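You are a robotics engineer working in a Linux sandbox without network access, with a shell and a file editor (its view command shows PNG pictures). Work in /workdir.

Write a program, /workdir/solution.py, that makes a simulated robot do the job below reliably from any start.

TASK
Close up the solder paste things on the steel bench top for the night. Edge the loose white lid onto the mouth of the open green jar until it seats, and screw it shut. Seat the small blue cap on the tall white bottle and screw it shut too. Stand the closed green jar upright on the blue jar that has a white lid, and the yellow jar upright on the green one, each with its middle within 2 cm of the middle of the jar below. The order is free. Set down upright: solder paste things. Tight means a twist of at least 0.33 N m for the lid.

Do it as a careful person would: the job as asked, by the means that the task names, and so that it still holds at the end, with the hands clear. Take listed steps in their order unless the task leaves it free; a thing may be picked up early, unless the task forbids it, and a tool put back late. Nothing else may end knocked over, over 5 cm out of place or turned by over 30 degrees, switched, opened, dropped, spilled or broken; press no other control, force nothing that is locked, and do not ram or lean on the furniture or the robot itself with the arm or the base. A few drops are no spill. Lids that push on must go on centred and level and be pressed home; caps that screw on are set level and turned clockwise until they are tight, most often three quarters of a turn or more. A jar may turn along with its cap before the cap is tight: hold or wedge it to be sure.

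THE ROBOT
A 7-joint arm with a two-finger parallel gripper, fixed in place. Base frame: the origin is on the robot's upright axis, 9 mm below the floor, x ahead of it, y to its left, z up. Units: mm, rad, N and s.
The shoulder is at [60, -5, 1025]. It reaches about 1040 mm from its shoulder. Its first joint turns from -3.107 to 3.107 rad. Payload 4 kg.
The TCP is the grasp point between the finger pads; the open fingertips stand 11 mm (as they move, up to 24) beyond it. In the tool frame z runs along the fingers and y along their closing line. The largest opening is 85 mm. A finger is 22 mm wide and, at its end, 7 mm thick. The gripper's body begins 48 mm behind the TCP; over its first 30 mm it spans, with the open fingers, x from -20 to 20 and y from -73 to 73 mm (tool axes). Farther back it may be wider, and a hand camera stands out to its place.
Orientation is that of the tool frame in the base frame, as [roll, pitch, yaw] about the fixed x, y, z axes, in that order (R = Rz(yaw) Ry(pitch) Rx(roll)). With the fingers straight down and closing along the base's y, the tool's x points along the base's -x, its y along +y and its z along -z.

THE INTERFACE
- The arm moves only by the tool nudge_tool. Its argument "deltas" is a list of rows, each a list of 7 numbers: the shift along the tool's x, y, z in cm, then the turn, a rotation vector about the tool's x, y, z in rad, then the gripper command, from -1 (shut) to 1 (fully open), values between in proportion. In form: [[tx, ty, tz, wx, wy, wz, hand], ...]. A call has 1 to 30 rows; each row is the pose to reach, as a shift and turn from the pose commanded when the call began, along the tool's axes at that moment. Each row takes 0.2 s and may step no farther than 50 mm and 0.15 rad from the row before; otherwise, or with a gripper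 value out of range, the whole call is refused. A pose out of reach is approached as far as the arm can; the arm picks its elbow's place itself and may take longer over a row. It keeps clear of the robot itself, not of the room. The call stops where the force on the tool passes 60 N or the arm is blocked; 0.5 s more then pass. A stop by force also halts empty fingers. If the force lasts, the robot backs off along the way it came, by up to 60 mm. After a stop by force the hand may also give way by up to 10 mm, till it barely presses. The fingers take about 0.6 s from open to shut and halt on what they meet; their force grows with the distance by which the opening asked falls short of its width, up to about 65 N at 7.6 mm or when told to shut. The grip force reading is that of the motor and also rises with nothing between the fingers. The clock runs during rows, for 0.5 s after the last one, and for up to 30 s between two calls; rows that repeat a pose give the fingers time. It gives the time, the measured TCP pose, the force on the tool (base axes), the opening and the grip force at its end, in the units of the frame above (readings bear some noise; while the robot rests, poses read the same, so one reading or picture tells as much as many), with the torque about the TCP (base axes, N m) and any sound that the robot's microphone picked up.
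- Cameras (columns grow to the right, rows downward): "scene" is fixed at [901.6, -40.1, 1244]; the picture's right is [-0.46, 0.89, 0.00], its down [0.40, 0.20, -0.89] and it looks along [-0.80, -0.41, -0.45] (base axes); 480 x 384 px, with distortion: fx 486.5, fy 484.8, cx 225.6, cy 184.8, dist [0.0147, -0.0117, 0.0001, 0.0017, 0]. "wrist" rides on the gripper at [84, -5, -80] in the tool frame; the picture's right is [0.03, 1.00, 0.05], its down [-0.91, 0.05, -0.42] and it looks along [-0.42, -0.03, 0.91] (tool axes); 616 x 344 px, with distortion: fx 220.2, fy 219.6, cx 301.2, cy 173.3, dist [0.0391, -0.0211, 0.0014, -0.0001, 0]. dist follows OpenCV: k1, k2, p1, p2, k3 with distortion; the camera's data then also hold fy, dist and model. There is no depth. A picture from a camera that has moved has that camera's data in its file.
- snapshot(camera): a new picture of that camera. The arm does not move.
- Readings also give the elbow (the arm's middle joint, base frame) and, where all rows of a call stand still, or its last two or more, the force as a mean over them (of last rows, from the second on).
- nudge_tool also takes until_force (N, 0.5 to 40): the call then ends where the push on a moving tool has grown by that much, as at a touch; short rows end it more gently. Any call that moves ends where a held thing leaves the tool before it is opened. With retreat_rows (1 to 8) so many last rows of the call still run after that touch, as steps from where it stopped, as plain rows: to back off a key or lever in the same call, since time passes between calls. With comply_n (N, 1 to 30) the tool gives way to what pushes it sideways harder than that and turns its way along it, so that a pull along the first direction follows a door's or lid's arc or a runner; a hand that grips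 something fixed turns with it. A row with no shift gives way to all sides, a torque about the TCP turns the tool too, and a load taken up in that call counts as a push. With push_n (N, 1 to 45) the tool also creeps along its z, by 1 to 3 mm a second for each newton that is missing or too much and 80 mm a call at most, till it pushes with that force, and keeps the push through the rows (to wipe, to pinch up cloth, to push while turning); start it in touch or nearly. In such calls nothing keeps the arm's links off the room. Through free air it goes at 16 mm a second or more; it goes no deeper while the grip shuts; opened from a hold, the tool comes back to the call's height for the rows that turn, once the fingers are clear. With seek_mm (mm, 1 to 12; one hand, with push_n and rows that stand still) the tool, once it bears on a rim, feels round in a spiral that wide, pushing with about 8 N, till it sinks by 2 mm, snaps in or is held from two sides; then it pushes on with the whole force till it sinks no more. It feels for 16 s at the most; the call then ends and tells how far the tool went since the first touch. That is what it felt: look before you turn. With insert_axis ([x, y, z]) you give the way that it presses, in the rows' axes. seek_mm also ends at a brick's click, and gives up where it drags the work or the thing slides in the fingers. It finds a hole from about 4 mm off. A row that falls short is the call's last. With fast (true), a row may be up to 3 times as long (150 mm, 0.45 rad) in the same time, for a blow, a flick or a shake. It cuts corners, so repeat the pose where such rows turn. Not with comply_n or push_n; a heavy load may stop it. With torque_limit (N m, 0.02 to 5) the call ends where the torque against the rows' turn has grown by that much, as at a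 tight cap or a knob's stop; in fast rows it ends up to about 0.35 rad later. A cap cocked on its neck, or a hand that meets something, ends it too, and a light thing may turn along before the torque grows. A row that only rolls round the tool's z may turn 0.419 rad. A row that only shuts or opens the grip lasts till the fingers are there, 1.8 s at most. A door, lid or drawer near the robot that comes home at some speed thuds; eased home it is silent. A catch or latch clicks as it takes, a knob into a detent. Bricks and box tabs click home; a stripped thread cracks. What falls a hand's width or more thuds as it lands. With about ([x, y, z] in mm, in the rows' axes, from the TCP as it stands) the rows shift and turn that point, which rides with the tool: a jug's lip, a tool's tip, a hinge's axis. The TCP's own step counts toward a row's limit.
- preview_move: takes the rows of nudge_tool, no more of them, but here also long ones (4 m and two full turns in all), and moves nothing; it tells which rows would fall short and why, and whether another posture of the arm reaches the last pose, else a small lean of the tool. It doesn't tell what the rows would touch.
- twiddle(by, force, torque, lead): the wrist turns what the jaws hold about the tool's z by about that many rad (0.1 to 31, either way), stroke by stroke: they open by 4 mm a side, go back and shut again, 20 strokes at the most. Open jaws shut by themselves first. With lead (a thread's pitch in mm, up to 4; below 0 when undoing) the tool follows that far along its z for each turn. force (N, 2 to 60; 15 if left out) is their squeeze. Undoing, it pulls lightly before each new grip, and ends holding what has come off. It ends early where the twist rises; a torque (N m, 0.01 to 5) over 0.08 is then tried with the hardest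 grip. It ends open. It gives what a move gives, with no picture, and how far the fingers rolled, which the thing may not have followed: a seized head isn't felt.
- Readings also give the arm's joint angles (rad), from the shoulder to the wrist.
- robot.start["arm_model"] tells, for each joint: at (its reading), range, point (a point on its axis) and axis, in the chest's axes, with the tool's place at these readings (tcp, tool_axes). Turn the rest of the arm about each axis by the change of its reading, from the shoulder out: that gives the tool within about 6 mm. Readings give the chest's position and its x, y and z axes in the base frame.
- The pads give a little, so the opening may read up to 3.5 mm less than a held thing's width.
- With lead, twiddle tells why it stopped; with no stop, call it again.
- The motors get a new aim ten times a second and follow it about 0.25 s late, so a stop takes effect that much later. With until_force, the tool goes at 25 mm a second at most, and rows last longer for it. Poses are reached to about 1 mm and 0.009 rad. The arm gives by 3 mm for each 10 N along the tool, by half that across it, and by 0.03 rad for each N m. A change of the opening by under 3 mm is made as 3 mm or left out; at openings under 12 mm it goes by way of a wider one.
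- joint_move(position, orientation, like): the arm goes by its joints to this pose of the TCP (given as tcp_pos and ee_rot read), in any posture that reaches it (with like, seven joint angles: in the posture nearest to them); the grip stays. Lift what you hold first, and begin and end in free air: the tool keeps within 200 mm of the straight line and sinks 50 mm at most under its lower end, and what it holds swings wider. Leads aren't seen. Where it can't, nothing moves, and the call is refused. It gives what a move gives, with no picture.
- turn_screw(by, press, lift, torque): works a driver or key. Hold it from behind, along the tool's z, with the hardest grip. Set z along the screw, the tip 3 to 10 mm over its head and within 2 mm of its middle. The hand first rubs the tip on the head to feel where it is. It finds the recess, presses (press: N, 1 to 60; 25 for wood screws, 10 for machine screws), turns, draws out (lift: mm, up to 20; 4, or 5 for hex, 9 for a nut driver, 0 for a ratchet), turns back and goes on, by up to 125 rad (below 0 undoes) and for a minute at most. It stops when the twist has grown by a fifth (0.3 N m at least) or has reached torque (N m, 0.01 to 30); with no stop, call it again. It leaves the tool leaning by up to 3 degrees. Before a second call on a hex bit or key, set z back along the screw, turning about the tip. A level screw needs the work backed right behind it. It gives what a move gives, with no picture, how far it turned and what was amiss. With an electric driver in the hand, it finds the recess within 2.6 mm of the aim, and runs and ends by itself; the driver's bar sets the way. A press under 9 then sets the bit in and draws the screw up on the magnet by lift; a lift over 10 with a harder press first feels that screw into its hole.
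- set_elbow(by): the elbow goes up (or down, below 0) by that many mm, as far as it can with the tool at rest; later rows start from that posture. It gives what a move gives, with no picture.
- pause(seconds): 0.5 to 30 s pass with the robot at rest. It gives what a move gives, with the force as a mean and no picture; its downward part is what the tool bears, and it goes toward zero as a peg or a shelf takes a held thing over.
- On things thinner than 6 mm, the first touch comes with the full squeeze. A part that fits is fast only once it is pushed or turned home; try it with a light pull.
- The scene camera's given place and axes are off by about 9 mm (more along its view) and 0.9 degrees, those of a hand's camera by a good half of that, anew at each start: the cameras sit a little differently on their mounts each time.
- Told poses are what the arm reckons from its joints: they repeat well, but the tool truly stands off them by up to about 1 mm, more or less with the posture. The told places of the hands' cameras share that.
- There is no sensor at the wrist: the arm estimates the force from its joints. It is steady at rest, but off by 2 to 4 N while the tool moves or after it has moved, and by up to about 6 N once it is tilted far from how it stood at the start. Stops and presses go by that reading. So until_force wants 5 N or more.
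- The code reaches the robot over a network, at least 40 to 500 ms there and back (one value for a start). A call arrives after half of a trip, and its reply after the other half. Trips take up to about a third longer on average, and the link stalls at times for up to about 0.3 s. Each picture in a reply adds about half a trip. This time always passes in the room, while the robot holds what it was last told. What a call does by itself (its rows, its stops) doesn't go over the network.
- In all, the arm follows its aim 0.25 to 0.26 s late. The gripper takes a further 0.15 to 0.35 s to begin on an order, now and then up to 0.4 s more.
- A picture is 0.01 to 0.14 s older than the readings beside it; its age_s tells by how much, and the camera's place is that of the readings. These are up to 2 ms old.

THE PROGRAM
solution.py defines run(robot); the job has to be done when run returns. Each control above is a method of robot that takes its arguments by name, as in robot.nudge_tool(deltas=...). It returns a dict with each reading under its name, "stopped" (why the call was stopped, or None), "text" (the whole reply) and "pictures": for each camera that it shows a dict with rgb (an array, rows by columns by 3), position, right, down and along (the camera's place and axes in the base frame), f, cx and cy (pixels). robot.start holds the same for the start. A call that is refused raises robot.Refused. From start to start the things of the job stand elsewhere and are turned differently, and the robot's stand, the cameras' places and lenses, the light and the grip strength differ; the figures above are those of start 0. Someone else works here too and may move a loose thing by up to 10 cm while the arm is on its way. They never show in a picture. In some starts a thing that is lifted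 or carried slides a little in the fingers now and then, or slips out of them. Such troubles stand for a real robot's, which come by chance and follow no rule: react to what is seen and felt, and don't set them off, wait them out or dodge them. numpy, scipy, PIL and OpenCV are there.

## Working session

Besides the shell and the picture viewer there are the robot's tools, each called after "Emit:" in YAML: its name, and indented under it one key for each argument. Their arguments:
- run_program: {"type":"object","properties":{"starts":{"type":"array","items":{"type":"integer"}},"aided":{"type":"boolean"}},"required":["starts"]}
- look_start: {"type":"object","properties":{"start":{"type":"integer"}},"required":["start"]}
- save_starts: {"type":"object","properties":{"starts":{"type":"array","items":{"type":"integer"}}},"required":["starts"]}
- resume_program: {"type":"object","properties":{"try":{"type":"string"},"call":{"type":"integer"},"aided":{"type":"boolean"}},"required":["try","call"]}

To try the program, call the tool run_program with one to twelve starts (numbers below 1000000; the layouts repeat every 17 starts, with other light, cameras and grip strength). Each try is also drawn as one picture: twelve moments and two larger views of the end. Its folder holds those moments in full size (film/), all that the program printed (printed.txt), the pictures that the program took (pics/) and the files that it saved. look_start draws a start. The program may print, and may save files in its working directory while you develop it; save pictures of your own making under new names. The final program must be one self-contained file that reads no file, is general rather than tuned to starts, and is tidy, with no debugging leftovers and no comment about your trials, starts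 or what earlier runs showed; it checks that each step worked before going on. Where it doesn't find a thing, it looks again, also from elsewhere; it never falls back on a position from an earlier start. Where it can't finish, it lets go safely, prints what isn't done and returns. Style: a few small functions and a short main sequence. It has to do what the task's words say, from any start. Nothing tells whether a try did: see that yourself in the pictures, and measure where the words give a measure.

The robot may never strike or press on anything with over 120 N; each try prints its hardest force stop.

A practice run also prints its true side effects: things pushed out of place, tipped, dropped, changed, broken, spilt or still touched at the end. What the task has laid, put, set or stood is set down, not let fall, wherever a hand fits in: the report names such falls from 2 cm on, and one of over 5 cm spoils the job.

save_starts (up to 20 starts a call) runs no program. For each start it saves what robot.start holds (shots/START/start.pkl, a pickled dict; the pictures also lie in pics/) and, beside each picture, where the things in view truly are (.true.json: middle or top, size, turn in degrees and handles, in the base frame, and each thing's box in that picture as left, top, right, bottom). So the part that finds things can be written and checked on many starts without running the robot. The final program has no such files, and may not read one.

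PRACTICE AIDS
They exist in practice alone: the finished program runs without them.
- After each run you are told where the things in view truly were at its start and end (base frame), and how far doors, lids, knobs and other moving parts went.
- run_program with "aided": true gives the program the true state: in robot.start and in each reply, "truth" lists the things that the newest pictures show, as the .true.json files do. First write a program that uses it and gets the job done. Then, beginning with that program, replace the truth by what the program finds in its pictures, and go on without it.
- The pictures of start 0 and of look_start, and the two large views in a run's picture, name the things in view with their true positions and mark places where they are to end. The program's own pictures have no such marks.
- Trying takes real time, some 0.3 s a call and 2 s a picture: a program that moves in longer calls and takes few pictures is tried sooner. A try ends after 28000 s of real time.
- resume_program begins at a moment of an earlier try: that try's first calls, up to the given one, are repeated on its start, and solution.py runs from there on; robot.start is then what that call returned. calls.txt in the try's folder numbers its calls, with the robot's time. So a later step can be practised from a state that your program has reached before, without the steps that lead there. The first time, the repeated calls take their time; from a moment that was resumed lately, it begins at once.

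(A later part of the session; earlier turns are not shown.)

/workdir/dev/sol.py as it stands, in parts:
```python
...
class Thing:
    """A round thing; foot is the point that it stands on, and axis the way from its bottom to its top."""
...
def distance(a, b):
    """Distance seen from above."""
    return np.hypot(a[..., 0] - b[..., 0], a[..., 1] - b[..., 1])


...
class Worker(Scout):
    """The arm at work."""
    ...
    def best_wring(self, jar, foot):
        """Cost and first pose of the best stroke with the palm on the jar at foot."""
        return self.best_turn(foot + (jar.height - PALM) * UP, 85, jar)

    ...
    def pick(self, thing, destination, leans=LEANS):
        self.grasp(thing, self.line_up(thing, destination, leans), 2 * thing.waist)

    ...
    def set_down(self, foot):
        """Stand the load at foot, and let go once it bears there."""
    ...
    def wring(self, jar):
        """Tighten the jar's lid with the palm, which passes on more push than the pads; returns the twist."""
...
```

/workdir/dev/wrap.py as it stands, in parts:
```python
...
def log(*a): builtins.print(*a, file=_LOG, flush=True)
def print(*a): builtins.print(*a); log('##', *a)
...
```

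View /tmp/caps.png

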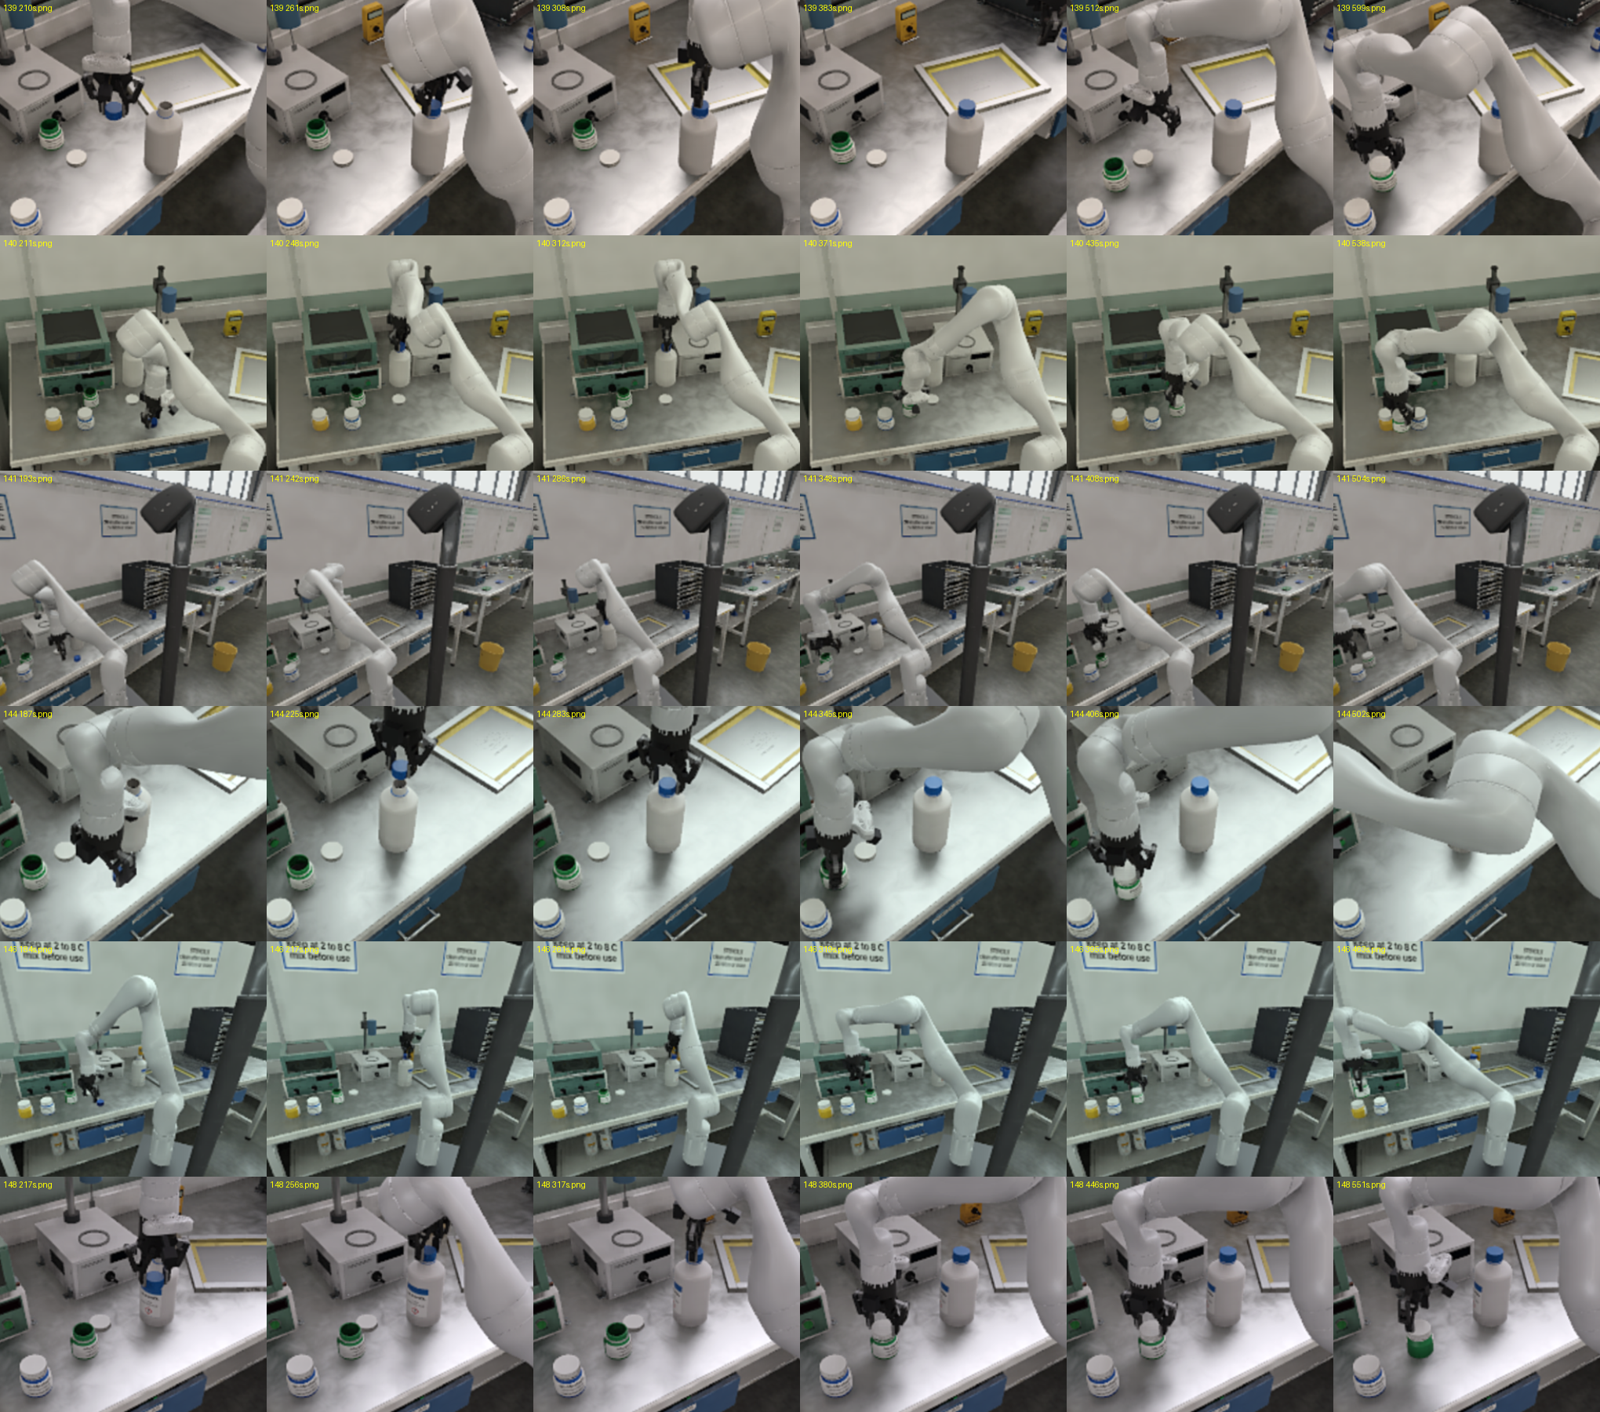

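Emit:
run_program:
  starts: [149,150,151,152,153,154,155,156,157,158,159,160]

```text
start 149: the program ran to its end; ended at 730 s after 386 calls; force stops 0; side effects: none; picture: runs/034_start149/film.png
truly, at the start (base frame, mm): solder paste jar middle [293.0, -652.0, 892.0], turned -13.0 degrees; alcohol bottle middle [25.0, -599.0, 961.0], turned 17.0 degrees; solder paste jar middle [381.0, -378.0, 892.0], turned 176.0 degrees; solder paste jar middle [522.0, -385.0, 892.0], turned -11.0 degrees; lid middle [381.0, -378.0, 926.0], turned 176.0 degrees; lid middle [118.0, -372.0, 865.0], turned -15.0 degrees; lid middle [157.0, -522.0, 861.0], turned 35.0 degrees; lid middle [522.0, -385.0, 926.0], turned -11.0 degrees
truly, at the end (base frame, mm): solder paste jar middle [381.0, -378.0, 972.0], turned -47.0 degrees; alcohol bottle middle [25.0, -598.0, 961.0], turned -26.0 degrees; solder paste jar middle [381.0, -378.0, 892.0], turned 176.0 degrees; solder paste jar middle [381.0, -378.0, 1053.0], turned -71.0 degrees; lid middle [381.0, -378.0, 1087.0], turned -71.0 degrees; lid middle [381.0, -378.0, 1006.0], turned -148.0 degrees; lid middle [381.0, -378.0, 926.0], turned 176.0 degrees; paste mixer time dial middle [511.0, -559.0, 902.0], turned to 0.0 degrees (shut 0.0, open 180.0); paste mixer start button middle [406.0, -577.0, 909.0], slid to -0.0 (shut 0.0, open 4.0); paste mixer lid middle [527.0, -713.0, 1077.0], turned to -0.0 degrees (shut 0.0, open 85.0); paste mixer power switch middle [618.0, -548.0, 902.0], turned to 0.0 degrees (shut 0.0, open 90.0)
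truly, parts that move: viscometer spindle turns from 0 (shut) to 360 (open) degrees: 0 at the start, 0 to 0 on the way, 0 at the end; viscometer head slides from 0 (shut) to 60 (open) mm: 0 at the start, 0 to 0 on the way, 0 at the end; viscometer power switch turns from 0 (shut) to 90 (open) degrees: 0 at the start, 0 to 0 on the way, 0 at the end; paste mixer start button slides from 0 (shut) to 4 (open) mm: -0 at the start, -0 to -0 on the way, -0 at the end; paste mixer lid turns from 0 (shut) to 85 (open) degrees: -0 at the start, -0 to -0 on the way, -0 at the end; paste mixer time dial turns from 0 (shut) to 180 (open) degrees: 0 at the start, 0 to 0 on the way, 0 at the end; spatulas drawer slides from 0 (shut) to 388 (open) mm: 0 at the start, 0 to 0 on the way, 0 at the end; paste mixer power switch turns from 0 (shut) to 90 (open) degrees: 0 at the start, 0 to 0 on the way, 0 at the end
Trouble: the cap is not in the fingers.
Trouble: the cap is not standing where it was.
The cap is screwed on with about 0.59 N m.
The lid is screwed on with about 0.58 N m.
The green jar stands on the blue jar, 0 mm off its middle.
The yellow jar stands on the green jar, 1 mm off its middle.

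start 150: the program ran to its end; ended at 502 s after 268 calls; force stops 0; side effects: none; picture: runs/034_start150/film.png
truly, at the start (base frame, mm): solder paste jar middle [585.0, -272.0, 885.0], turned -3.0 degrees; alcohol bottle middle [268.0, -355.0, 955.0], turned 32.0 degrees; solder paste jar middle [565.0, -99.0, 885.0], turned -143.0 degrees; solder paste jar middle [666.0, -1.0, 885.0], turned 28.0 degrees; lid middle [337.0, -256.0, 859.0], turned 2.0 degrees
truly, at the end (base frame, mm): solder paste jar middle [565.0, -100.0, 966.0], turned -27.0 degrees; alcohol bottle middle [268.0, -355.0, 955.0], turned -9.0 degrees; solder paste jar middle [565.0, -99.0, 885.0], turned -143.0 degrees; solder paste jar middle [565.0, -100.0, 1047.0], turned -39.0 degrees; lid middle [565.0, -100.0, 1081.0], turned -39.0 degrees; lid middle [565.0, -100.0, 1000.0], turned -94.0 degrees; lid middle [565.0, -99.0, 919.0], turned -143.0 degrees; paste mixer start button middle [726.0, -213.0, 902.0], slid to -0.0 (shut 0.0, open 4.0); paste mixer time dial middle [794.0, -130.0, 896.0], turned to 0.0 degrees (shut 0.0, open 180.0); paste mixer lid middle [906.0, -237.0, 1071.0], turned to -0.0 degrees (shut 0.0, open 85.0); paste mixer power switch middle [868.0, -53.0, 896.0], turned to 0.0 degrees (shut 0.0, open 90.0)
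truly, parts that move: viscometer spindle turns from 0 (shut) to 360 (open) degrees: 0 at the start, 0 to 0 on the way, 0 at the end; viscometer head slides from 0 (shut) to 60 (open) mm: 0 at the start, 0 to 0 on the way, 0 at the end; viscometer power switch turns from 0 (shut) to 90 (open) degrees: 0 at the start, 0 to 0 on the way, 0 at the end; paste mixer start button slides from 0 (shut) to 4 (open) mm: -0 at the start, -0 to -0 on the way, -0 at the end; paste mixer time dial turns from 0 (shut) to 180 (open) degrees: 0 at the start, 0 to 0 on the way, 0 at the end; spatulas drawer slides from 0 (shut) to 388 (open) mm: 0 at the start, 0 to 0 on the way, 0 at the end; paste mixer power switch turns from 0 (shut) to 90 (open) degrees: 0 at the start, 0 to 0 on the way, 0 at the end; paste mixer lid turns from 0 (shut) to 85 (open) degrees: -0 at the start, -0 to -0 on the way, -0 at the end
The cap is screwed on with about 0.59 N m.
The lid is screwed on with about 0.51 N m.
The green jar stands on the blue jar, 0 mm off its middle.
The yellow jar stands on the green jar, 1 mm off its middle.

start 151: the program ran to its end; ended at 491 s after 282 calls; force stops 0; side effects: none; picture: runs/034_start151/film.png
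truly, at the start (base frame, mm): solder paste jar middle [612.0, -218.0, 854.0], turned 2.0 degrees; alcohol bottle middle [410.0, -498.0, 921.0], turned 174.0 degrees; solder paste jar middle [522.0, -99.0, 854.0], turned -147.0 degrees; solder paste jar middle [626.0, 14.0, 854.0], turned 64.0 degrees; lid middle [522.0, -99.0, 887.0], turned -147.0 degrees; lid middle [626.0, 14.0, 887.0], turned 64.0 degrees; lid middle [303.0, -256.0, 828.0], turned 45.0 degrees; lid middle [454.0, -331.0, 824.0], turned 105.0 degrees; paste mixer start button middle [695.0, -173.0, 870.0], slid to -0.0 (shut 0.0, open 4.0); viscometer spindle middle [587.0, -515.0, 1071.0], turned to 0.0 degrees (shut 0.0, open 360.0); paste mixer time dial middle [756.0, -90.0, 864.0], turned to 0.0 degrees (shut 0.0, open 180.0); viscometer power switch middle [514.0, -452.0, 864.0], turned to 0.0 degrees (shut 0.0, open 90.0)
truly, at the end (base frame, mm): solder paste jar middle [522.0, -99.0, 931.0], turned 25.0 degrees; alcohol bottle middle [408.0, -498.0, 921.0], turned 134.0 degrees; solder paste jar middle [522.0, -99.0, 854.0], turned -147.0 degrees; solder paste jar middle [522.0, -97.0, 1009.0], turned 56.0 degrees; lid middle [522.0, -97.0, 1042.0], turned 56.0 degrees; lid middle [522.0, -98.0, 964.0], turned -73.0 degrees; lid middle [522.0, -99.0, 887.0], turned -147.0 degrees; paste mixer start button middle [695.0, -173.0, 870.0], slid to -0.0 (shut 0.0, open 4.0); paste mixer lid middle [870.0, -187.0, 1032.0], turned to -0.0 degrees (shut 0.0, open 85.0); paste mixer time dial middle [756.0, -90.0, 864.0], turned to 0.0 degrees (shut 0.0, open 180.0); paste mixer power switch middle [823.0, -12.0, 864.0], turned to 0.0 degrees (shut 0.0, open 90.0)
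truly, parts that move: paste mixer start button slides from 0 (shut) to 4 (open) mm: -0 at the start, -0 to -0 on the way, -0 at the end; viscometer spindle turns from 0 (shut) to 360 (open) degrees: 0 at the start, 0 to 0 on the way, 0 at the end; paste mixer time dial turns from 0 (shut) to 180 (open) degrees: 0 at the start, 0 to 0 on the way, 0 at the end; viscometer power switch turns from 0 (shut) to 90 (open) degrees: 0 at the start, 0 to 0 on the way, 0 at the end; paste mixer power switch turns from 0 (shut) to 90 (open) degrees: 0 at the start, 0 to 0 on the way, 0 at the end; paste mixer lid turns from 0 (shut) to 85 (open) degrees: -0 at the start, -0 to -0 on the way, -0 at the end; viscometer head slides from 0 (shut) to 58 (open) mm: 0 at the start, 0 to 0 on the way, 0 at the end; spatulas drawer slides from 0 (shut) to 374 (open) mm: 0 at the start, 0 to 0 on the way, 0 at the end
The cap is screwed on with about 0.53 N m.
The lid is screwed on with about 0.48 N m.
The green jar stands on the blue jar, 0 mm off its middle.
The yellow jar stands on the green jar, 2 mm off its middle.

start 152: the program ran to its end; ended at 529 s after 302 calls; force stops 0; side effects: none; picture: runs/034_start152/film.png
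truly, at the start (base frame, mm): solder paste jar middle [558.0, -327.0, 801.0], turned 7.0 degrees; alcohol bottle middle [287.0, -500.0, 863.0], turned 14.0 degrees; solder paste jar middle [533.0, -173.0, 801.0], turned -139.0 degrees; solder paste jar middle [632.0, -118.0, 801.0], turned 47.0 degrees; lid middle [533.0, -173.0, 831.0], turned -139.0 degrees; lid middle [632.0, -118.0, 831.0], turned 47.0 degrees; paste mixer start button middle [645.0, -307.0, 816.0], slid to -0.0 (shut 0.0, open 4.0); lid middle [316.0, -318.0, 777.0], turned 68.0 degrees; paste mixer time dial middle [714.0, -241.0, 810.0], turned to 0.0 degrees (shut 0.0, open 180.0); lid middle [421.0, -377.0, 774.0], turned 64.0 degrees
truly, at the end (base frame, mm): solder paste jar middle [533.0, -173.0, 872.0], turned -46.0 degrees; alcohol bottle middle [285.0, -501.0, 863.0], turned -35.0 degrees; solder paste jar middle [533.0, -173.0, 801.0], turned -139.0 degrees; solder paste jar middle [532.0, -174.0, 944.0], turned -33.0 degrees; lid middle [532.0, -174.0, 974.0], turned -33.0 degrees; lid middle [533.0, -173.0, 903.0], turned -173.0 degrees; lid middle [533.0, -173.0, 831.0], turned -139.0 degrees; paste mixer lid middle [802.0, -346.0, 965.0], turned to -0.0 degrees (shut 0.0, open 85.0); paste mixer time dial middle [714.0, -241.0, 810.0], turned to 0.0 degrees (shut 0.0, open 180.0); paste mixer start button middle [645.0, -307.0, 816.0], slid to -0.0 (shut 0.0, open 4.0); paste mixer power switch middle [786.0, -180.0, 810.0], turned to 0.0 degrees (shut 0.0, open 90.0)
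truly, parts that move: paste mixer start button slides from 0 (shut) to 4 (open) mm: -0 at the start, -0 to -0 on the way, -0 at the end; paste mixer time dial turns from 0 (shut) to 180 (open) degrees: 0 at the start, 0 to 0 on the way, 0 at the end; paste mixer lid turns from 0 (shut) to 85 (open) degrees: -0 at the start, -0 to -0 on the way, -0 at the end; paste mixer power switch turns from 0 (shut) to 90 (open) degrees: 0 at the start, 0 to 0 on the way, 0 at the end; viscometer spindle turns from 0 (shut) to 360 (open) degrees: 0 at the start, 0 to 0 on the way, 0 at the end; viscometer head slides from 0 (shut) to 53 (open) mm: 0 at the start, 0 to 0 on the way, 0 at the end; viscometer power switch turns from 0 (shut) to 90 (open) degrees: 0 at the start, 0 to 0 on the way, 0 at the end; spatulas drawer slides from 0 (shut) to 344 (open) mm: 0 at the start, 0 to 0 on the way, 0 at the end
The cap is screwed on with about 0.57 N m.
The lid is screwed on with about 0.52 N m.
The green jar stands on the blue jar, 0 mm off its middle.
The yellow jar stands on the green jar, 2 mm off its middle.

start 153: the program ran to its end; ended at 622 s after 330 calls; force stops 0; side effects: none; picture: runs/034_start153/film.png
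truly, at the start (base frame, mm): solder paste jar middle [340.0, -525.0, 792.0], turned -172.0 degrees; alcohol bottle middle [17.0, -586.0, 853.0], turned 75.0 degrees; solder paste jar middle [429.0, -358.0, 792.0], turned 160.0 degrees; solder paste jar middle [542.0, -359.0, 792.0], turned -2.0 degrees; lid middle [429.0, -358.0, 822.0], turned 160.0 degrees; lid middle [174.0, -348.0, 768.0], turned 26.0 degrees
truly, at the end (base frame, mm): solder paste jar middle [430.0, -358.0, 862.0], turned 60.0 degrees; alcohol bottle middle [17.0, -586.0, 853.0], turned 26.0 degrees; solder paste jar middle [429.0, -358.0, 792.0], turned 160.0 degrees; solder paste jar middle [431.0, -358.0, 933.0], turned -74.0 degrees; lid middle [431.0, -358.0, 963.0], turned -74.0 degrees; lid middle [430.0, -358.0, 892.0], turned 30.0 degrees; lid middle [429.0, -358.0, 822.0], turned 160.0 degrees; paste mixer time dial middle [493.0, -578.0, 801.0], turned to 0.0 degrees (shut 0.0, open 180.0); paste mixer power switch middle [587.0, -570.0, 801.0], turned to 0.0 degrees (shut 0.0, open 90.0); paste mixer lid middle [506.0, -714.0, 954.0], turned to -0.0 degrees (shut 0.0, open 85.0); paste mixer start button middle [401.0, -593.0, 807.0], slid to -0.0 (shut 0.0, open 4.0)
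truly, parts that move: viscometer head slides from 0 (shut) to 52 (open) mm: 0 at the start, 0 to 0 on the way, 0 at the end; viscometer spindle turns from 0 (shut) to 360 (open) degrees: 0 at the start, 0 to 0 on the way, 0 at the end; viscometer power switch turns from 0 (shut) to 90 (open) degrees: 0 at the start, 0 to 0 on the way, 0 at the end; paste mixer start button slides from 0 (shut) to 4 (open) mm: -0 at the start, -0 to -0 on the way, -0 at the end; paste mixer time dial turns from 0 (shut) to 180 (open) degrees: 0 at the start, 0 to 0 on the way, 0 at the end; paste mixer power switch turns from 0 (shut) to 90 (open) degrees: 0 at the start, 0 to 0 on the way, 0 at the end; spatulas drawer slides from 0 (shut) to 340 (open) mm: 0 at the start, 0 to 0 on the way, 0 at the end; paste mixer lid turns from 0 (shut) to 85 (open) degrees: -0 at the start, -0 to -0 on the way, -0 at the end
The cap is screwed on with about 0.57 N m.
The lid is screwed on with about 0.45 N m.
The green jar stands on the blue jar, 1 mm off its middle.
The yellow jar stands on the green jar, 1 mm off its middle.

start 154: the program ran to its end; ended at 516 s after 277 calls; force stops 0; side effects: none; picture: runs/034_start154/film.png
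truly, at the start (base frame, mm): solder paste jar middle [520.0, -217.0, 801.0], turned -92.0 degrees; alcohol bottle middle [202.0, -328.0, 862.0], turned -114.0 degrees; solder paste jar middle [526.0, -72.0, 801.0], turned -138.0 degrees; solder paste jar middle [637.0, 4.0, 801.0], turned 63.0 degrees; viscometer spindle middle [554.0, -492.0, 1001.0], turned to 0.0 degrees (shut 0.0, open 360.0); viscometer head middle [586.0, -526.0, 1092.0], slid to 0.0 (shut 0.0, open 53.0); lid middle [344.0, -215.0, 777.0], turned 93.0 degrees; lid middle [456.0, -300.0, 773.0], turned 95.0 degrees; lid middle [526.0, -72.0, 831.0], turned -138.0 degrees; viscometer power switch middle [490.0, -430.0, 810.0], turned to 0.0 degrees (shut 0.0, open 90.0)
truly, at the end (base frame, mm): alcohol bottle middle [200.0, -330.0, 862.0], turned 178.0 degrees; solder paste jar middle [526.0, -72.0, 801.0], turned -138.0 degrees; solder paste jar middle [527.0, -73.0, 944.0], turned 4.0 degrees; lid middle [527.0, -73.0, 975.0], turned 4.0 degrees; paste mixer lid middle [834.0, -207.0, 966.0], turned to -0.0 degrees (shut 0.0, open 85.0); paste mixer time dial middle [735.0, -110.0, 810.0], turned to -0.0 degrees (shut 0.0, open 180.0); paste mixer start button middle [673.0, -183.0, 816.0], slid to -0.0 (shut 0.0, open 4.0); paste mixer power switch middle [802.0, -42.0, 810.0], turned to 0.0 degrees (shut 0.0, open 90.0)
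truly, parts that move: viscometer spindle turns from 0 (shut) to 360 (open) degrees: 0 at the start, 0 to 0 on the way, 0 at the end; viscometer head slides from 0 (shut) to 53 (open) mm: 0 at the start, 0 to 0 on the way, 0 at the end; viscometer power switch turns from 0 (shut) to 90 (open) degrees: 0 at the start, 0 to 0 on the way, 0 at the end; paste mixer lid turns from 0 (shut) to 85 (open) degrees: -0 at the start, -0 to -0 on the way, -0 at the end; paste mixer start button slides from 0 (shut) to 4 (open) mm: -0 at the start, -0 to -0 on the way, -0 at the end; paste mixer time dial turns from 0 (shut) to 180 (open) degrees: -0 at the start, -0 to -0 on the way, -0 at the end; spatulas drawer slides from 0 (shut) to 346 (open) mm: 0 at the start, 0 to 0 on the way, 0 at the end; paste mixer power switch turns from 0 (shut) to 90 (open) degrees: 0 at the start, 0 to 0 on the way, 0 at the end
The cap is screwed on with about 0.53 N m.
The lid is screwed on with about 0.47 N m.
The green jar stands on the blue jar, 2 mm off its middle.
The yellow jar stands on the green jar, 1 mm off its middle.

start 155: the program ran to its end; ended at 559 s after 306 calls; force stops 0; side effects: none; picture: runs/034_start155/film.png
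truly, at the start (base frame, mm): solder paste jar middle [414.0, -301.0, 801.0], turned -125.0 degrees; alcohol bottle middle [428.0, -567.0, 864.0], turned 67.0 degrees; solder paste jar middle [585.0, -63.0, 801.0], turned -158.0 degrees; solder paste jar middle [670.0, 38.0, 801.0], turned 65.0 degrees; lid middle [388.0, -216.0, 777.0], turned 51.0 degrees; viscometer spindle middle [607.0, -505.0, 1006.0], turned to 0.0 degrees (shut 0.0, open 360.0)
truly, at the end (base frame, mm): solder paste jar middle [586.0, -62.0, 874.0], turned -139.0 degrees; alcohol bottle middle [428.0, -429.0, 864.0], turned 28.0 degrees; solder paste jar middle [585.0, -63.0, 801.0], turned -158.0 degrees; solder paste jar middle [587.0, -62.0, 947.0], turned 53.0 degrees; lid middle [587.0, -62.0, 978.0], turned 53.0 degrees; lid middle [586.0, -62.0, 905.0], turned 144.0 degrees; lid middle [585.0, -63.0, 832.0], turned -158.0 degrees; paste mixer lid middle [872.0, -197.0, 969.0], turned to -0.0 degrees (shut 0.0, open 85.0); paste mixer start button middle [708.0, -183.0, 817.0], slid to -0.0 (shut 0.0, open 4.0); paste mixer time dial middle [766.0, -106.0, 811.0], turned to 0.0 degrees (shut 0.0, open 180.0); paste mixer power switch middle [829.0, -32.0, 811.0], turned to 0.0 degrees (shut 0.0, open 90.0); viscometer spindle middle [607.0, -505.0, 1006.0], turned to 0.0 degrees (shut 0.0, open 360.0); lid middle [428.0, -429.0, 955.0], turned -151.0 degrees; viscometer head middle [641.0, -538.0, 1098.0], slid to 0.0 (shut 0.0, open 54.0); viscometer power switch middle [538.0, -446.0, 811.0], turned to 0.0 degrees (shut 0.0, open 90.0)
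truly, parts that move: viscometer spindle turns from 0 (shut) to 360 (open) degrees: 0 at the start, 0 to 0 on the way, 0 at the end; viscometer head slides from 0 (shut) to 54 (open) mm: 0 at the start, 0 to 0 on the way, 0 at the end; viscometer power switch turns from 0 (shut) to 90 (open) degrees: 0 at the start, 0 to 0 on the way, 0 at the end; paste mixer start button slides from 0 (shut) to 4 (open) mm: -0 at the start, -0 to -0 on the way, -0 at the end; paste mixer lid turns from 0 (shut) to 85 (open) degrees: -0 at the start, -0 to -0 on the way, -0 at the end; paste mixer time dial turns from 0 (shut) to 180 (open) degrees: 0 at the start, 0 to 0 on the way, 0 at the end; paste mixer power switch turns from 0 (shut) to 90 (open) degrees: 0 at the start, 0 to 0 on the way, 0 at the end; spatulas drawer slides from 0 (shut) to 352 (open) mm: 0 at the start, 0 to 0 on the way, 0 at the end
The cap is screwed on with about 0.49 N m.
The lid is screwed on with about 0.44 N m.
The green jar stands on the blue jar, 1 mm off its middle.
The yellow jar stands on the green jar, 1 mm off its middle.

start 156: the simulator could not run this start; take another

start 157: the program ran to its end; ended at 650 s after 366 calls; force stops 0; side effects: none; picture: runs/034_start157/film.png
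truly, at the start (base frame, mm): solder paste jar middle [344.0, -590.0, 767.0], turned -136.0 degrees; alcohol bottle middle [144.0, -668.0, 828.0], turned 40.0 degrees; solder paste jar middle [390.0, -484.0, 767.0], turned 150.0 degrees; solder paste jar middle [505.0, -516.0, 767.0], turned -9.0 degrees; lid middle [390.0, -484.0, 797.0], turned 150.0 degrees; lid middle [505.0, -516.0, 797.0], turned -9.0 degrees
truly, at the end (base frame, mm): solder paste jar middle [390.0, -484.0, 837.0], turned -170.0 degrees; alcohol bottle middle [144.0, -672.0, 828.0], turned -48.0 degrees; solder paste jar middle [390.0, -484.0, 767.0], turned 150.0 degrees; solder paste jar middle [389.0, -485.0, 907.0], turned -75.0 degrees; lid middle [389.0, -485.0, 937.0], turned -75.0 degrees; lid middle [390.0, -484.0, 867.0], turned 175.0 degrees; lid middle [390.0, -484.0, 797.0], turned 150.0 degrees; paste mixer power switch middle [470.0, -655.0, 777.0], turned to 0.0 degrees (shut 0.0, open 90.0); paste mixer time dial middle [378.0, -646.0, 777.0], turned to -0.0 degrees (shut 0.0, open 180.0); paste mixer lid middle [365.0, -780.0, 928.0], turned to -0.0 degrees (shut 0.0, open 85.0); paste mixer start button middle [285.0, -643.0, 782.0], slid to -0.0 (shut 0.0, open 4.0); lid middle [144.0, -672.0, 914.0], turned -131.0 degrees
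truly, parts that move: viscometer spindle turns from 0 (shut) to 360 (open) degrees: 0 at the start, 0 to 0 on the way, 0 at the end; viscometer head slides from 0 (shut) to 52 (open) mm: 0 at the start, 0 to 0 on the way, 0 at the end; paste mixer lid turns from 0 (shut) to 85 (open) degrees: -0 at the start, -0 to -0 on the way, -0 at the end; paste mixer start button slides from 0 (shut) to 4 (open) mm: -0 at the start, -0 to -0 on the way, -0 at the end; paste mixer time dial turns from 0 (shut) to 180 (open) degrees: -0 at the start, -0 to -0 on the way, -0 at the end; paste mixer power switch turns from 0 (shut) to 90 (open) degrees: 0 at the start, 0 to 0 on the way, 0 at the end; spatulas drawer slides from 0 (shut) to 337 (open) mm: 0 at the start, 0 to 0 on the way, 0 at the end; viscometer power switch turns from 0 (shut) to 90 (open) degrees: 0 at the start, 0 to 0 on the way, 0 at the end
The cap is screwed on with about 0.42 N m.
The lid is screwed on with about 0.59 N m.
Trouble: the green jar is not in the fingers.
The green jar stands on the blue jar, 0 mm off its middle.
The yellow jar stands on the green jar, 0 mm off its middle.

start 158: the program ran to its end; ended at 560 s after 325 calls; force stops 0; side effects: none; picture: runs/034_start158/film.png
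truly, at the start (base frame, mm): solder paste jar middle [283.0, -563.0, 805.0], turned -114.0 degrees; alcohol bottle middle [-16.0, -560.0, 867.0], turned 2.0 degrees; solder paste jar middle [315.0, -457.0, 805.0], turned 159.0 degrees; solder paste jar middle [436.0, -436.0, 805.0], turned 10.0 degrees; lid middle [42.0, -426.0, 781.0], turned -12.0 degrees; lid middle [102.0, -571.0, 777.0], turned 5.0 degrees; viscometer spindle middle [106.0, -772.0, 1007.0], turned to 0.0 degrees (shut 0.0, open 360.0); viscometer power switch middle [100.0, -682.0, 814.0], turned to 0.0 degrees (shut 0.0, open 90.0); lid middle [315.0, -457.0, 835.0], turned 159.0 degrees; viscometer head middle [107.0, -819.0, 1099.0], slid to 0.0 (shut 0.0, open 54.0)
truly, at the end (base frame, mm): solder paste jar middle [315.0, -457.0, 877.0], turned 160.0 degrees; alcohol bottle middle [-18.0, -560.0, 867.0], turned -30.0 degrees; solder paste jar middle [315.0, -457.0, 805.0], turned 159.0 degrees; solder paste jar middle [315.0, -455.0, 949.0], turned -88.0 degrees; lid middle [315.0, -455.0, 980.0], turned -88.0 degrees; paste mixer start button middle [403.0, -619.0, 820.0], slid to -0.0 (shut 0.0, open 4.0); paste mixer lid middle [508.0, -744.0, 971.0], turned to -0.0 degrees (shut 0.0, open 85.0); paste mixer time dial middle [498.0, -605.0, 814.0], turned to -0.0 degrees (shut 0.0, open 180.0); paste mixer power switch middle [593.0, -599.0, 814.0], turned to 0.0 degrees (shut 0.0, open 90.0); lid middle [-18.0, -560.0, 957.0], turned 126.0 degrees; viscometer head middle [107.0, -819.0, 1099.0], slid to 0.0 (shut 0.0, open 54.0); viscometer power switch middle [100.0, -682.0, 814.0], turned to 0.0 degrees (shut 0.0, open 90.0)
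truly, parts that move: viscometer spindle turns from 0 (shut) to 360 (open) degrees: 0 at the start, 0 to 0 on the way, 0 at the end; viscometer power switch turns from 0 (shut) to 90 (open) degrees: 0 at the start, 0 to 0 on the way, 0 at the end; viscometer head slides from 0 (shut) to 54 (open) mm: 0 at the start, 0 to 0 on the way, 0 at the end; paste mixer start button slides from 0 (shut) to 4 (open) mm: -0 at the start, -0 to -0 on the way, -0 at the end; paste mixer time dial turns from 0 (shut) to 180 (open) degrees: -0 at the start, -0 to -0 on the way, -0 at the end; paste mixer lid turns from 0 (shut) to 85 (open) degrees: -0 at the start, -0 to -0 on the way, -0 at the end; paste mixer power switch turns from 0 (shut) to 90 (open) degrees: 0 at the start, 0 to 0 on the way, 0 at the end; spatulas drawer slides from 0 (shut) to 348 (open) mm: 0 at the start, 0 to 0 on the way, 0 at the end
The cap is screwed on with about 0.55 N m.
The lid is screwed on with about 0.56 N m.
The green jar stands on the blue jar, 0 mm off its middle.
The yellow jar stands on the green jar, 1 mm off its middle.

start 159: the program ran to its end; ended at 899 s after 448 calls; force stops 0; side effects: none; picture: runs/034_start159/film.png
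truly, at the start (base frame, mm): solder paste jar middle [371.0, -526.0, 905.0], turned 74.0 degrees; alcohol bottle middle [26.0, -441.0, 975.0], turned 114.0 degrees; solder paste jar middle [429.0, -331.0, 905.0], turned -178.0 degrees; solder paste jar middle [574.0, -333.0, 905.0], turned 8.0 degrees; lid middle [135.0, -326.0, 878.0], turned 38.0 degrees; lid middle [195.0, -474.0, 874.0], turned -8.0 degrees; viscometer power switch middle [66.0, -684.0, 916.0], turned to 0.0 degrees (shut 0.0, open 90.0)
truly, at the end (base frame, mm): solder paste jar middle [431.0, -331.0, 986.0], turned -177.0 degrees; alcohol bottle middle [25.0, -442.0, 975.0], turned 79.0 degrees; solder paste jar middle [430.0, -331.0, 905.0], turned -178.0 degrees; solder paste jar middle [430.0, -331.0, 1068.0], turned -44.0 degrees; lid middle [430.0, -331.0, 1102.0], turned -44.0 degrees; lid middle [431.0, -331.0, 1021.0], turned 62.0 degrees; lid middle [430.0, -331.0, 939.0], turned -178.0 degrees; paste mixer time dial middle [512.0, -588.0, 916.0], turned to 0.0 degrees (shut 0.0, open 180.0); paste mixer power switch middle [620.0, -578.0, 916.0], turned to 0.0 degrees (shut 0.0, open 90.0); paste mixer start button middle [406.0, -605.0, 922.0], slid to -0.0 (shut 0.0, open 4.0); paste mixer lid middle [527.0, -744.0, 1092.0], turned to -0.0 degrees (shut 0.0, open 85.0)
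truly, parts that move: viscometer power switch turns from 0 (shut) to 90 (open) degrees: 0 at the start, 0 to 0 on the way, 0 at the end; viscometer spindle turns from 0 (shut) to 360 (open) degrees: 0 at the start, 0 to 0 on the way, 0 at the end; viscometer head slides from 0 (shut) to 60 (open) mm: 0 at the start, 0 to 0 on the way, 0 at the end; paste mixer start button slides from 0 (shut) to 4 (open) mm: -0 at the start, -0 to -0 on the way, -0 at the end; paste mixer time dial turns from 0 (shut) to 180 (open) degrees: 0 at the start, 0 to 0 on the way, 0 at the end; paste mixer lid turns from 0 (shut) to 85 (open) degrees: -0 at the start, -0 to -0 on the way, -0 at the end; paste mixer power switch turns from 0 (shut) to 90 (open) degrees: 0 at the start, 0 to 0 on the way, 0 at the end; spatulas drawer slides from 0 (shut) to 392 (open) mm: 0 at the start, 0 to 0 on the way, 0 at the end
The cap is screwed on with about 0.50 N m.
Trouble: the open jar is not standing where it was.
The lid is screwed on with about 0.33 N m.
The lid is tightened to about 0.34 N m.
The green jar stands on the blue jar, 1 mm off its middle.
The yellow jar stands on the green jar, 0 mm off its middle.

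start 160: the program ran to its end; ended at 857 s after 400 calls; force stops 0; side effects: none; picture: runs/034_start160/film.png
truly, at the start (base frame, mm): solder paste jar middle [533.0, -407.0, 821.0], turned 123.0 degrees; alcohol bottle middle [338.0, -497.0, 885.0], turned 7.0 degrees; solder paste jar middle [533.0, -213.0, 821.0], turned -166.0 degrees; solder paste jar middle [622.0, -139.0, 821.0], turned 26.0 degrees; lid middle [533.0, -213.0, 853.0], turned -166.0 degrees; lid middle [622.0, -139.0, 853.0], turned 26.0 degrees; lid middle [304.0, -347.0, 797.0], turned 42.0 degrees; paste mixer start button middle [705.0, -284.0, 837.0], slid to -0.0 (shut 0.0, open 4.0); lid middle [423.0, -417.0, 794.0], turned 31.0 degrees
truly, at the end (base frame, mm): solder paste jar middle [534.0, -213.0, 895.0], turned -9.0 degrees; alcohol bottle middle [334.0, -495.0, 885.0], turned -42.0 degrees; solder paste jar middle [534.0, -213.0, 821.0], turned -165.0 degrees; solder paste jar middle [533.0, -214.0, 969.0], turned -64.0 degrees; lid middle [533.0, -214.0, 1000.0], turned -64.0 degrees; lid middle [534.0, -213.0, 926.0], turned 159.0 degrees; lid middle [534.0, -213.0, 853.0], turned -165.0 degrees; paste mixer lid middle [868.0, -319.0, 991.0], turned to -0.0 degrees (shut 0.0, open 85.0); paste mixer start button middle [705.0, -284.0, 837.0], slid to -0.0 (shut 0.0, open 4.0); paste mixer time dial middle [773.0, -214.0, 831.0], turned to 0.0 degrees (shut 0.0, open 180.0); paste mixer power switch middle [846.0, -148.0, 831.0], turned to 0.0 degrees (shut 0.0, open 90.0); viscometer spindle middle [562.0, -592.0, 1027.0], turned to 0.0 degrees (shut 0.0, open 360.0); lid middle [334.0, -495.0, 976.0], turned 163.0 degrees; viscometer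 head middle [593.0, -629.0, 1121.0], slid to 0.0 (shut 0.0, open 55.0)
truly, parts that move: paste mixer start button slides from 0 (shut) to 4 (open) mm: -0 at the start, -0 to -0 on the way, -0 at the end; paste mixer time dial turns from 0 (shut) to 180 (open) degrees: 0 at the start, 0 to 0 on the way, 0 at the end; viscometer spindle turns from 0 (shut) to 360 (open) degrees: 0 at the start, 0 to 0 on the way, 0 at the end; paste mixer lid turns from 0 (shut) to 85 (open) degrees: -0 at the start, -0 to -0 on the way, -0 at the end; viscometer power switch turns from 0 (shut) to 90 (open) degrees: 0 at the start, 0 to 0 on the way, 0 at the end; viscometer head slides from 0 (shut) to 55 (open) mm: 0 at the start, 0 to 0 on the way, 0 at the end; spatulas drawer slides from 0 (shut) to 354 (open) mm: 0 at the start, 0 to 0 on the way, 0 at the end; paste mixer power switch turns from 0 (shut) to 90 (open) degrees: 0 at the start, 0 to 0 on the way, 0 at the end
The cap is screwed on with about 0.59 N m.
Trouble: the open jar is not standing under the hand.
The lid is screwed on with about 0.50 N m.
The green jar stands on the blue jar, 0 mm off its middle.
The yellow jar stands on the green jar, 1 mm off its middle.
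```

```bash
cd /workdir; awk '{printf "%s:%s:%s ", $1,$2,substr($4,1,3)}' runs/034_start159/calls.txt | tr ' ' '\n' | sed -n 335,448p | tr '\n' ' '; echo; cat dev/e12.py | head -70; python - <<'EOF'
import json,glob
f=glob.glob('shots/*/pics/*wrist*.true.json')[0]
print(json.dumps(json.load(open(f)))[:900])
EOF
grep -h "lid is" runs/02[45]*/printed.txt runs/03[2-4]*/printed.txt | grep -o "\(screwed\|tightened\).*" | sort | uniq -c
```

```text
335:710.3:nud 336:711.6:nud 337:713.0:nud 338:714.3:nud 339:715.5:nud 340:716.9:nud 341:718.2:nud 342:719.5:nud 343:720.8:nud 344:723.3:nud 345:725.2:nud 346:727.5:nud 347:728.6:nud 348:730.0:pau 349:731.5:pau 350:732.8:pau 351:734.2:pau 352:735.7:pau 353:737.8:nud 354:740.3:nud 355:741.6:nud 356:742.9:nud 357:744.2:nud 358:745.5:nud 359:746.8:nud 360:748.0:nud 361:749.4:nud 362:751.9:nud 363:753.8:nud 364:755.1:nud 365:756.6:nud 366:758.5:set 367:760.2:nud 368:761.6:pau 369:762.0:sna 370:763.6:nud 371:764.8:nud 372:768.0:nud 373:770.1:nud 374:774.7:nud 375:776.1:pau 376:777.5:pau 377:778.9:pau 378:780.3:pau 379:781.7:pau 380:784.2:nud 381:785.5:nud 382:786.8:nud 383:788.1:nud 384:789.4:nud 385:790.7:nud 386:792.0:nud 387:793.4:nud 388:794.7:nud 389:795.8:nud 390:796.9:nud 391:798.0:nud 392:799.1:nud 393:800.2:nud 394:801.3:nud 395:803.8:nud 396:804.9:nud 397:806.4:nud 398:807.5:nud 399:809.0:set 400:810.4:nud 401:811.9:nud 402:813.3:pau 403:813.7:sna 404:815.4:nud 405:819.7:nud 406:820.1:sna 407:823.9:nud 408:826.1:nud 409:827.4:nud 410:828.9:nud 411:831.2:nud 412:832.6:pau 413:833.1:sna 414:837.5:nud 415:839.9:nud 416:841.4:nud 417:842.9:nud 418:844.0:nud 419:845.7:set 420:847.4:nud 421:848.8:pau 422:849.3:sna 423:857.1:nud 424:858.5:pau 425:859.0:sna 426:860.6:nud 427:864.8:nud 428:865.2:sna 429:869.0:nud 430:870.1:nud 431:871.2:nud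 432:872.2:nud 433:874.2:nud 434:875.3:nud 435:877.2:nud 436:879.0:nud 437:880.4:pau 438:880.8:sna 439:885.4:nud 440:887.8:nud 441:889.1:nud 442:890.6:nud 443:891.7:nud 444:892.9:set 445:894.9:nud 446:896.3:pau 447:896.7:sna 448:898.7:nud 

def run(robot):
    a = Arm(robot); a.hand = opening(73); p, psi = a.p, a.psi
    def hard(push, tag):
        still(a, 8, 'press', push_n=40)
        for turn in (0, 0, .14, .14, .14, .14, .05, .05, .05, .05):
            sink = np.clip((push - a.last['force'][2]) / 3, -2, 3)
            a.nudge([[0, 0, sink/10, 0, 0, turn, a.hand]], tag)
        a.snap(); a.show(); a.snap('scene')
        still(a, 8, 'press', push_n=5)
    a.grip(1); a.move(p - [0, 0, 70], psi, until_force=8, tag='palm down'); a.snap(); a.show()
    hard(55, 'palm')
    a.move(a.p + [0, 0, 70]); 
    for w in (34, 24):
        a.snap(); t = a.truth[0]; c = np.array([*t['centre'][:2], p[2] + 30])
        a.grip(opening(w)); a.move(c, psi); a.move(c, psi); a.move(c - [0, 0, 30], psi, until_force=8, tag='tips down')
        hard(55, 'tips%d' % w)
        a.move(a.p + [0, 0, 30])
    a.save()
{"time_s": 0.0, "things": [{"name": "solder paste jar", "centre": [549.0, -444.0, 854.0], "size": [68.0, 68.0, 74.0], "yaw": -145.0, "tilt": 0, "foot_top_z": [817.0, 891.0], "box": [194, 204, 232, 244]}, {"name": "alcohol bottle", "centre": [234.0, -374.0, 921.0], "size": [94.0, 94.0, 208.0], "yaw": 39.0, "tilt": 0, "foot_top_z": [817.0, 1025.0], "box": [127, -15, 256, 101]}, {"name": "solder paste jar", "centre": [559.0, -156.0, 854.0], "size": [68.0, 68.0, 74.0], "yaw": -161.0, "tilt": 0, "foot_top_z": [817.0, 891.0], "box": [318, 207, 348, 236]}, {"name": "solder paste jar", "centre": [646.0, -58.0, 854.0], "size": [68.0, 68.0, 74.0], "yaw": 61.0, "tilt": 0, "foot_top_z": [817.0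, 891.0], "box": [351, 234, 379, 256]}, {"name": "lid", "centre": [355.0, -315.0, 828.0], "size": [41.0, 41.0, 23.0], "yaw": 0.0, "tilt": 0, "foot_top_z": [817.0, 840.0], "box": [255, 129, 276, 150]}, {"name": 
      1 screwed on with about 0.33 N m.
      2 screwed on with about 0.37 N m.
      4 screwed on with about 0.42 N m.
      2 screwed on with about 0.43 N m.
      5 screwed on with about 0.44 N m.
      2 screwed on with about 0.45 N m.
      1 screwed on with about 0.46 N m.
      1 screwed on with about 0.47 N m.
      4 screwed on with about 0.48 N m.
      5 screwed on with about 0.49 N m.
      3 screwed on with about 0.50 N m.
      2 screwed on with about 0.51 N m.
      3 screwed on with about 0.52 N m.
      2 screwed on with about 0.54 N m.
      2 screwed on with about 0.55 N m.
      6 screwed on with about 0.56 N m.
      6 screwed on with about 0.57 N m.
      5 screwed on with about 0.58 N m.
      2 screwed on with about 0.59 N m.
      2 screwed on with about 0.61 N m.
      1 tightened to about 0.34 N m.
      1 tightened to about 0.37 N m.
      1 tightened to about 0.40 N m.
      1 tightened to about 0.42 N m.
```

```bash
cd /workdir && cat > dev/x1.py <<'EOF'

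def _show(w, tag):
    T = w.robot.snapshot(camera='scene').get('truth') + w.robot.snapshot(camera='wrist').get('truth')
    seen = []
    for t in T:
        if t['name'] in ('lid', 'solder paste jar') and t['centre'] not in seen:
            seen.append(t['centre']); log('  STATE', tag, t['name'], t['centre'], t['yaw'], t['tilt'])
    return T
def _run(robot):
    w = Worker(robot); w.bench = 866; w.survey_height = 1170
    T = _show(w, 'start')
    here = w.pose
    green, blue, yellow, bottle = (Thing(n, w.bench) for n in ('green jar', 'blue jar', 'yellow jar', 'capped bottle'))
    g = min((t for t in T if t['name'] == 'solder paste jar'), key=lambda t: distance(np.array(t['centre']), here))
    w.bench = g['foot_top_z'][0]
    for t, xy in ((green, g['centre'][:2]), (blue, (429, -331)), (yellow, (574, -333)), (bottle, (25, -442))):
        t.foot = np.r_[xy, w.bench]
    w.things = [green, blue, yellow, bottle]
    w.columns = pickle.load(open('/workdir/dev/scenes.pkl', 'rb'))['108']['columns'] if 0 else np.array(COLS)
    w.ground = np.random.default_rng(0).dirichlet([.5] * 4, 300) @ [t.foot for t in w.things]
    w.locate = lambda t: None
    globals()['pinpoint'] = lambda v, t, *a: t.top
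    print('bench', w.wring(green)); _show(w, 'bench')
    for lower in (blue, yellow):
        w.pick(green, lower.top); w.set_down(lower.top); _show(w, 'on')
        w.things.remove(lower)
        print(lower.name, w.best_wring(green, green.foot)[0])
        try: print(lower.name, w.wring(green))
        except Trouble as e: print(e)
        _show(w, lower.name)
        w.things.append(lower)
EOF
python - <<'EOF'
import pickle,numpy as np
c=pickle.load(open('/workdir/dev/scenes.pkl','rb'))['108']['columns']
open('/workdir/dev/cols6.py','w').write('\nCOLS = %s\n'%np.round(c).astype(int).tolist())
EOF
sed -i "s/pickle.load(open('\/workdir\/dev\/scenes.pkl', 'rb'))\['108'\]\['columns'\] if 0 else //" dev/x1.py
cat dev/sol.py dev/wrap.py dev/cols6.py dev/x1.py > solution.py
```

```text
(no output)
```

Emit:
resume_program:
  try: "034_start159"
  call: 399
  aided: true

```text
start 159: the program crashed; ended at 809 s after 0 calls; force stops 0; side effects: the hand isn't clear of bench paste/cap; picture: runs/035_start159/film.png
truly, at the start (base frame, mm): solder paste jar middle [371.0, -526.0, 905.0], turned 74.0 degrees; alcohol bottle middle [26.0, -441.0, 975.0], turned 114.0 degrees; solder paste jar middle [429.0, -331.0, 905.0], turned -178.0 degrees; solder paste jar middle [574.0, -333.0, 905.0], turned 8.0 degrees; lid middle [135.0, -326.0, 878.0], turned 38.0 degrees; lid middle [195.0, -474.0, 874.0], turned -8.0 degrees; viscometer power switch middle [66.0, -684.0, 916.0], turned to 0.0 degrees (shut 0.0, open 90.0)
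truly, at the end (base frame, mm): solder paste jar middle [383.0, -455.0, 905.0], turned 170.0 degrees; alcohol bottle middle [25.0, -442.0, 975.0], turned 79.0 degrees; solder paste jar middle [430.0, -331.0, 905.0], turned -178.0 degrees; solder paste jar middle [574.0, -333.0, 905.0], turned 8.0 degrees; lid middle [383.0, -455.0, 939.0], turned 49.0 degrees; lid middle [430.0, -331.0, 939.0], turned -178.0 degrees; paste mixer start button middle [406.0, -605.0, 922.0], slid to -0.0 (shut 0.0, open 4.0); paste mixer time dial middle [512.0, -588.0, 916.0], turned to 0.0 degrees (shut 0.0, open 180.0); lid middle [574.0, -333.0, 939.0], turned 8.0 degrees; paste mixer power switch middle [620.0, -578.0, 916.0], turned to 0.0 degrees (shut 0.0, open 90.0); paste mixer lid middle [527.0, -744.0, 1092.0], turned to -0.0 degrees (shut 0.0, open 85.0); spatulas drawer middle [178.0, -492.0, 686.0], slid to 0.0 (shut 0.0, open 392.0); paste spatula middle [119.0, -367.0, 664.0], turned -4.0 degrees; viscometer power switch middle [66.0, -684.0, 916.0], turned to 0.0 degrees (shut 0.0, open 90.0)
truly, parts that move: viscometer power switch turns from 0 (shut) to 90 (open) degrees: 0 at the start, 0 to 0 on the way, 0 at the end; viscometer spindle turns from 0 (shut) to 360 (open) degrees: 0 at the start, 0 to 0 on the way, 0 at the end; viscometer head slides from 0 (shut) to 60 (open) mm: 0 at the start, 0 to 0 on the way, 0 at the end; paste mixer start button slides from 0 (shut) to 4 (open) mm: -0 at the start, -0 to -0 on the way, -0 at the end; paste mixer time dial turns from 0 (shut) to 180 (open) degrees: 0 at the start, 0 to 0 on the way, 0 at the end; paste mixer lid turns from 0 (shut) to 85 (open) degrees: -0 at the start, -0 to -0 on the way, -0 at the end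; paste mixer power switch turns from 0 (shut) to 90 (open) degrees: 0 at the start, 0 to 0 on the way, 0 at the end; spatulas drawer slides from 0 (shut) to 392 (open) mm: 0 at the start, 0 to 0 on the way, 0 at the end
Traceback (most recent call last):
  File "solution.py", line 1042, in run
    try: _run(_Proxy(robot))
         ~~~~^^^^^^^^^^^^^^^
  File "solution.py", line 1057, in _run
    w = Worker(robot); w.bench = 866; w.survey_height = 1170
  File "solution.py", line 436, in __init__
    self.camera = axes(self.pose).inv().apply(robot.start['pictures']['wrist']['position'] - self.pose[:3])
                                              ~~~~~~~~~~~~~~~~~~~~~~~^^^^^^^^^
KeyError: 'wrist'
```

```bash
cd /workdir && cp dev/sol.py solution.py; d=$(ls -d runs/035*); grep -E "STATE|tighten|##|Error|Trace" $d/log.txt | sed 's/q7.*ez [0-9]*//; s/wring>//' | cut -c1-150
```

```text
Traceback (most recent call last):
KeyError: 'wrist'
```

```bash
cd /workdir && sed -i "s/^    w = Worker(robot); w.bench = 866/    robot.start['pictures'] = robot.snapshot(camera='wrist')['pictures']\n    w = Worker(robot); w.bench = 866/" dev/x1.py && cat dev/sol.py dev/wrap.py dev/cols6.py dev/x1.py > solution.py
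```

```text
(no output)
```

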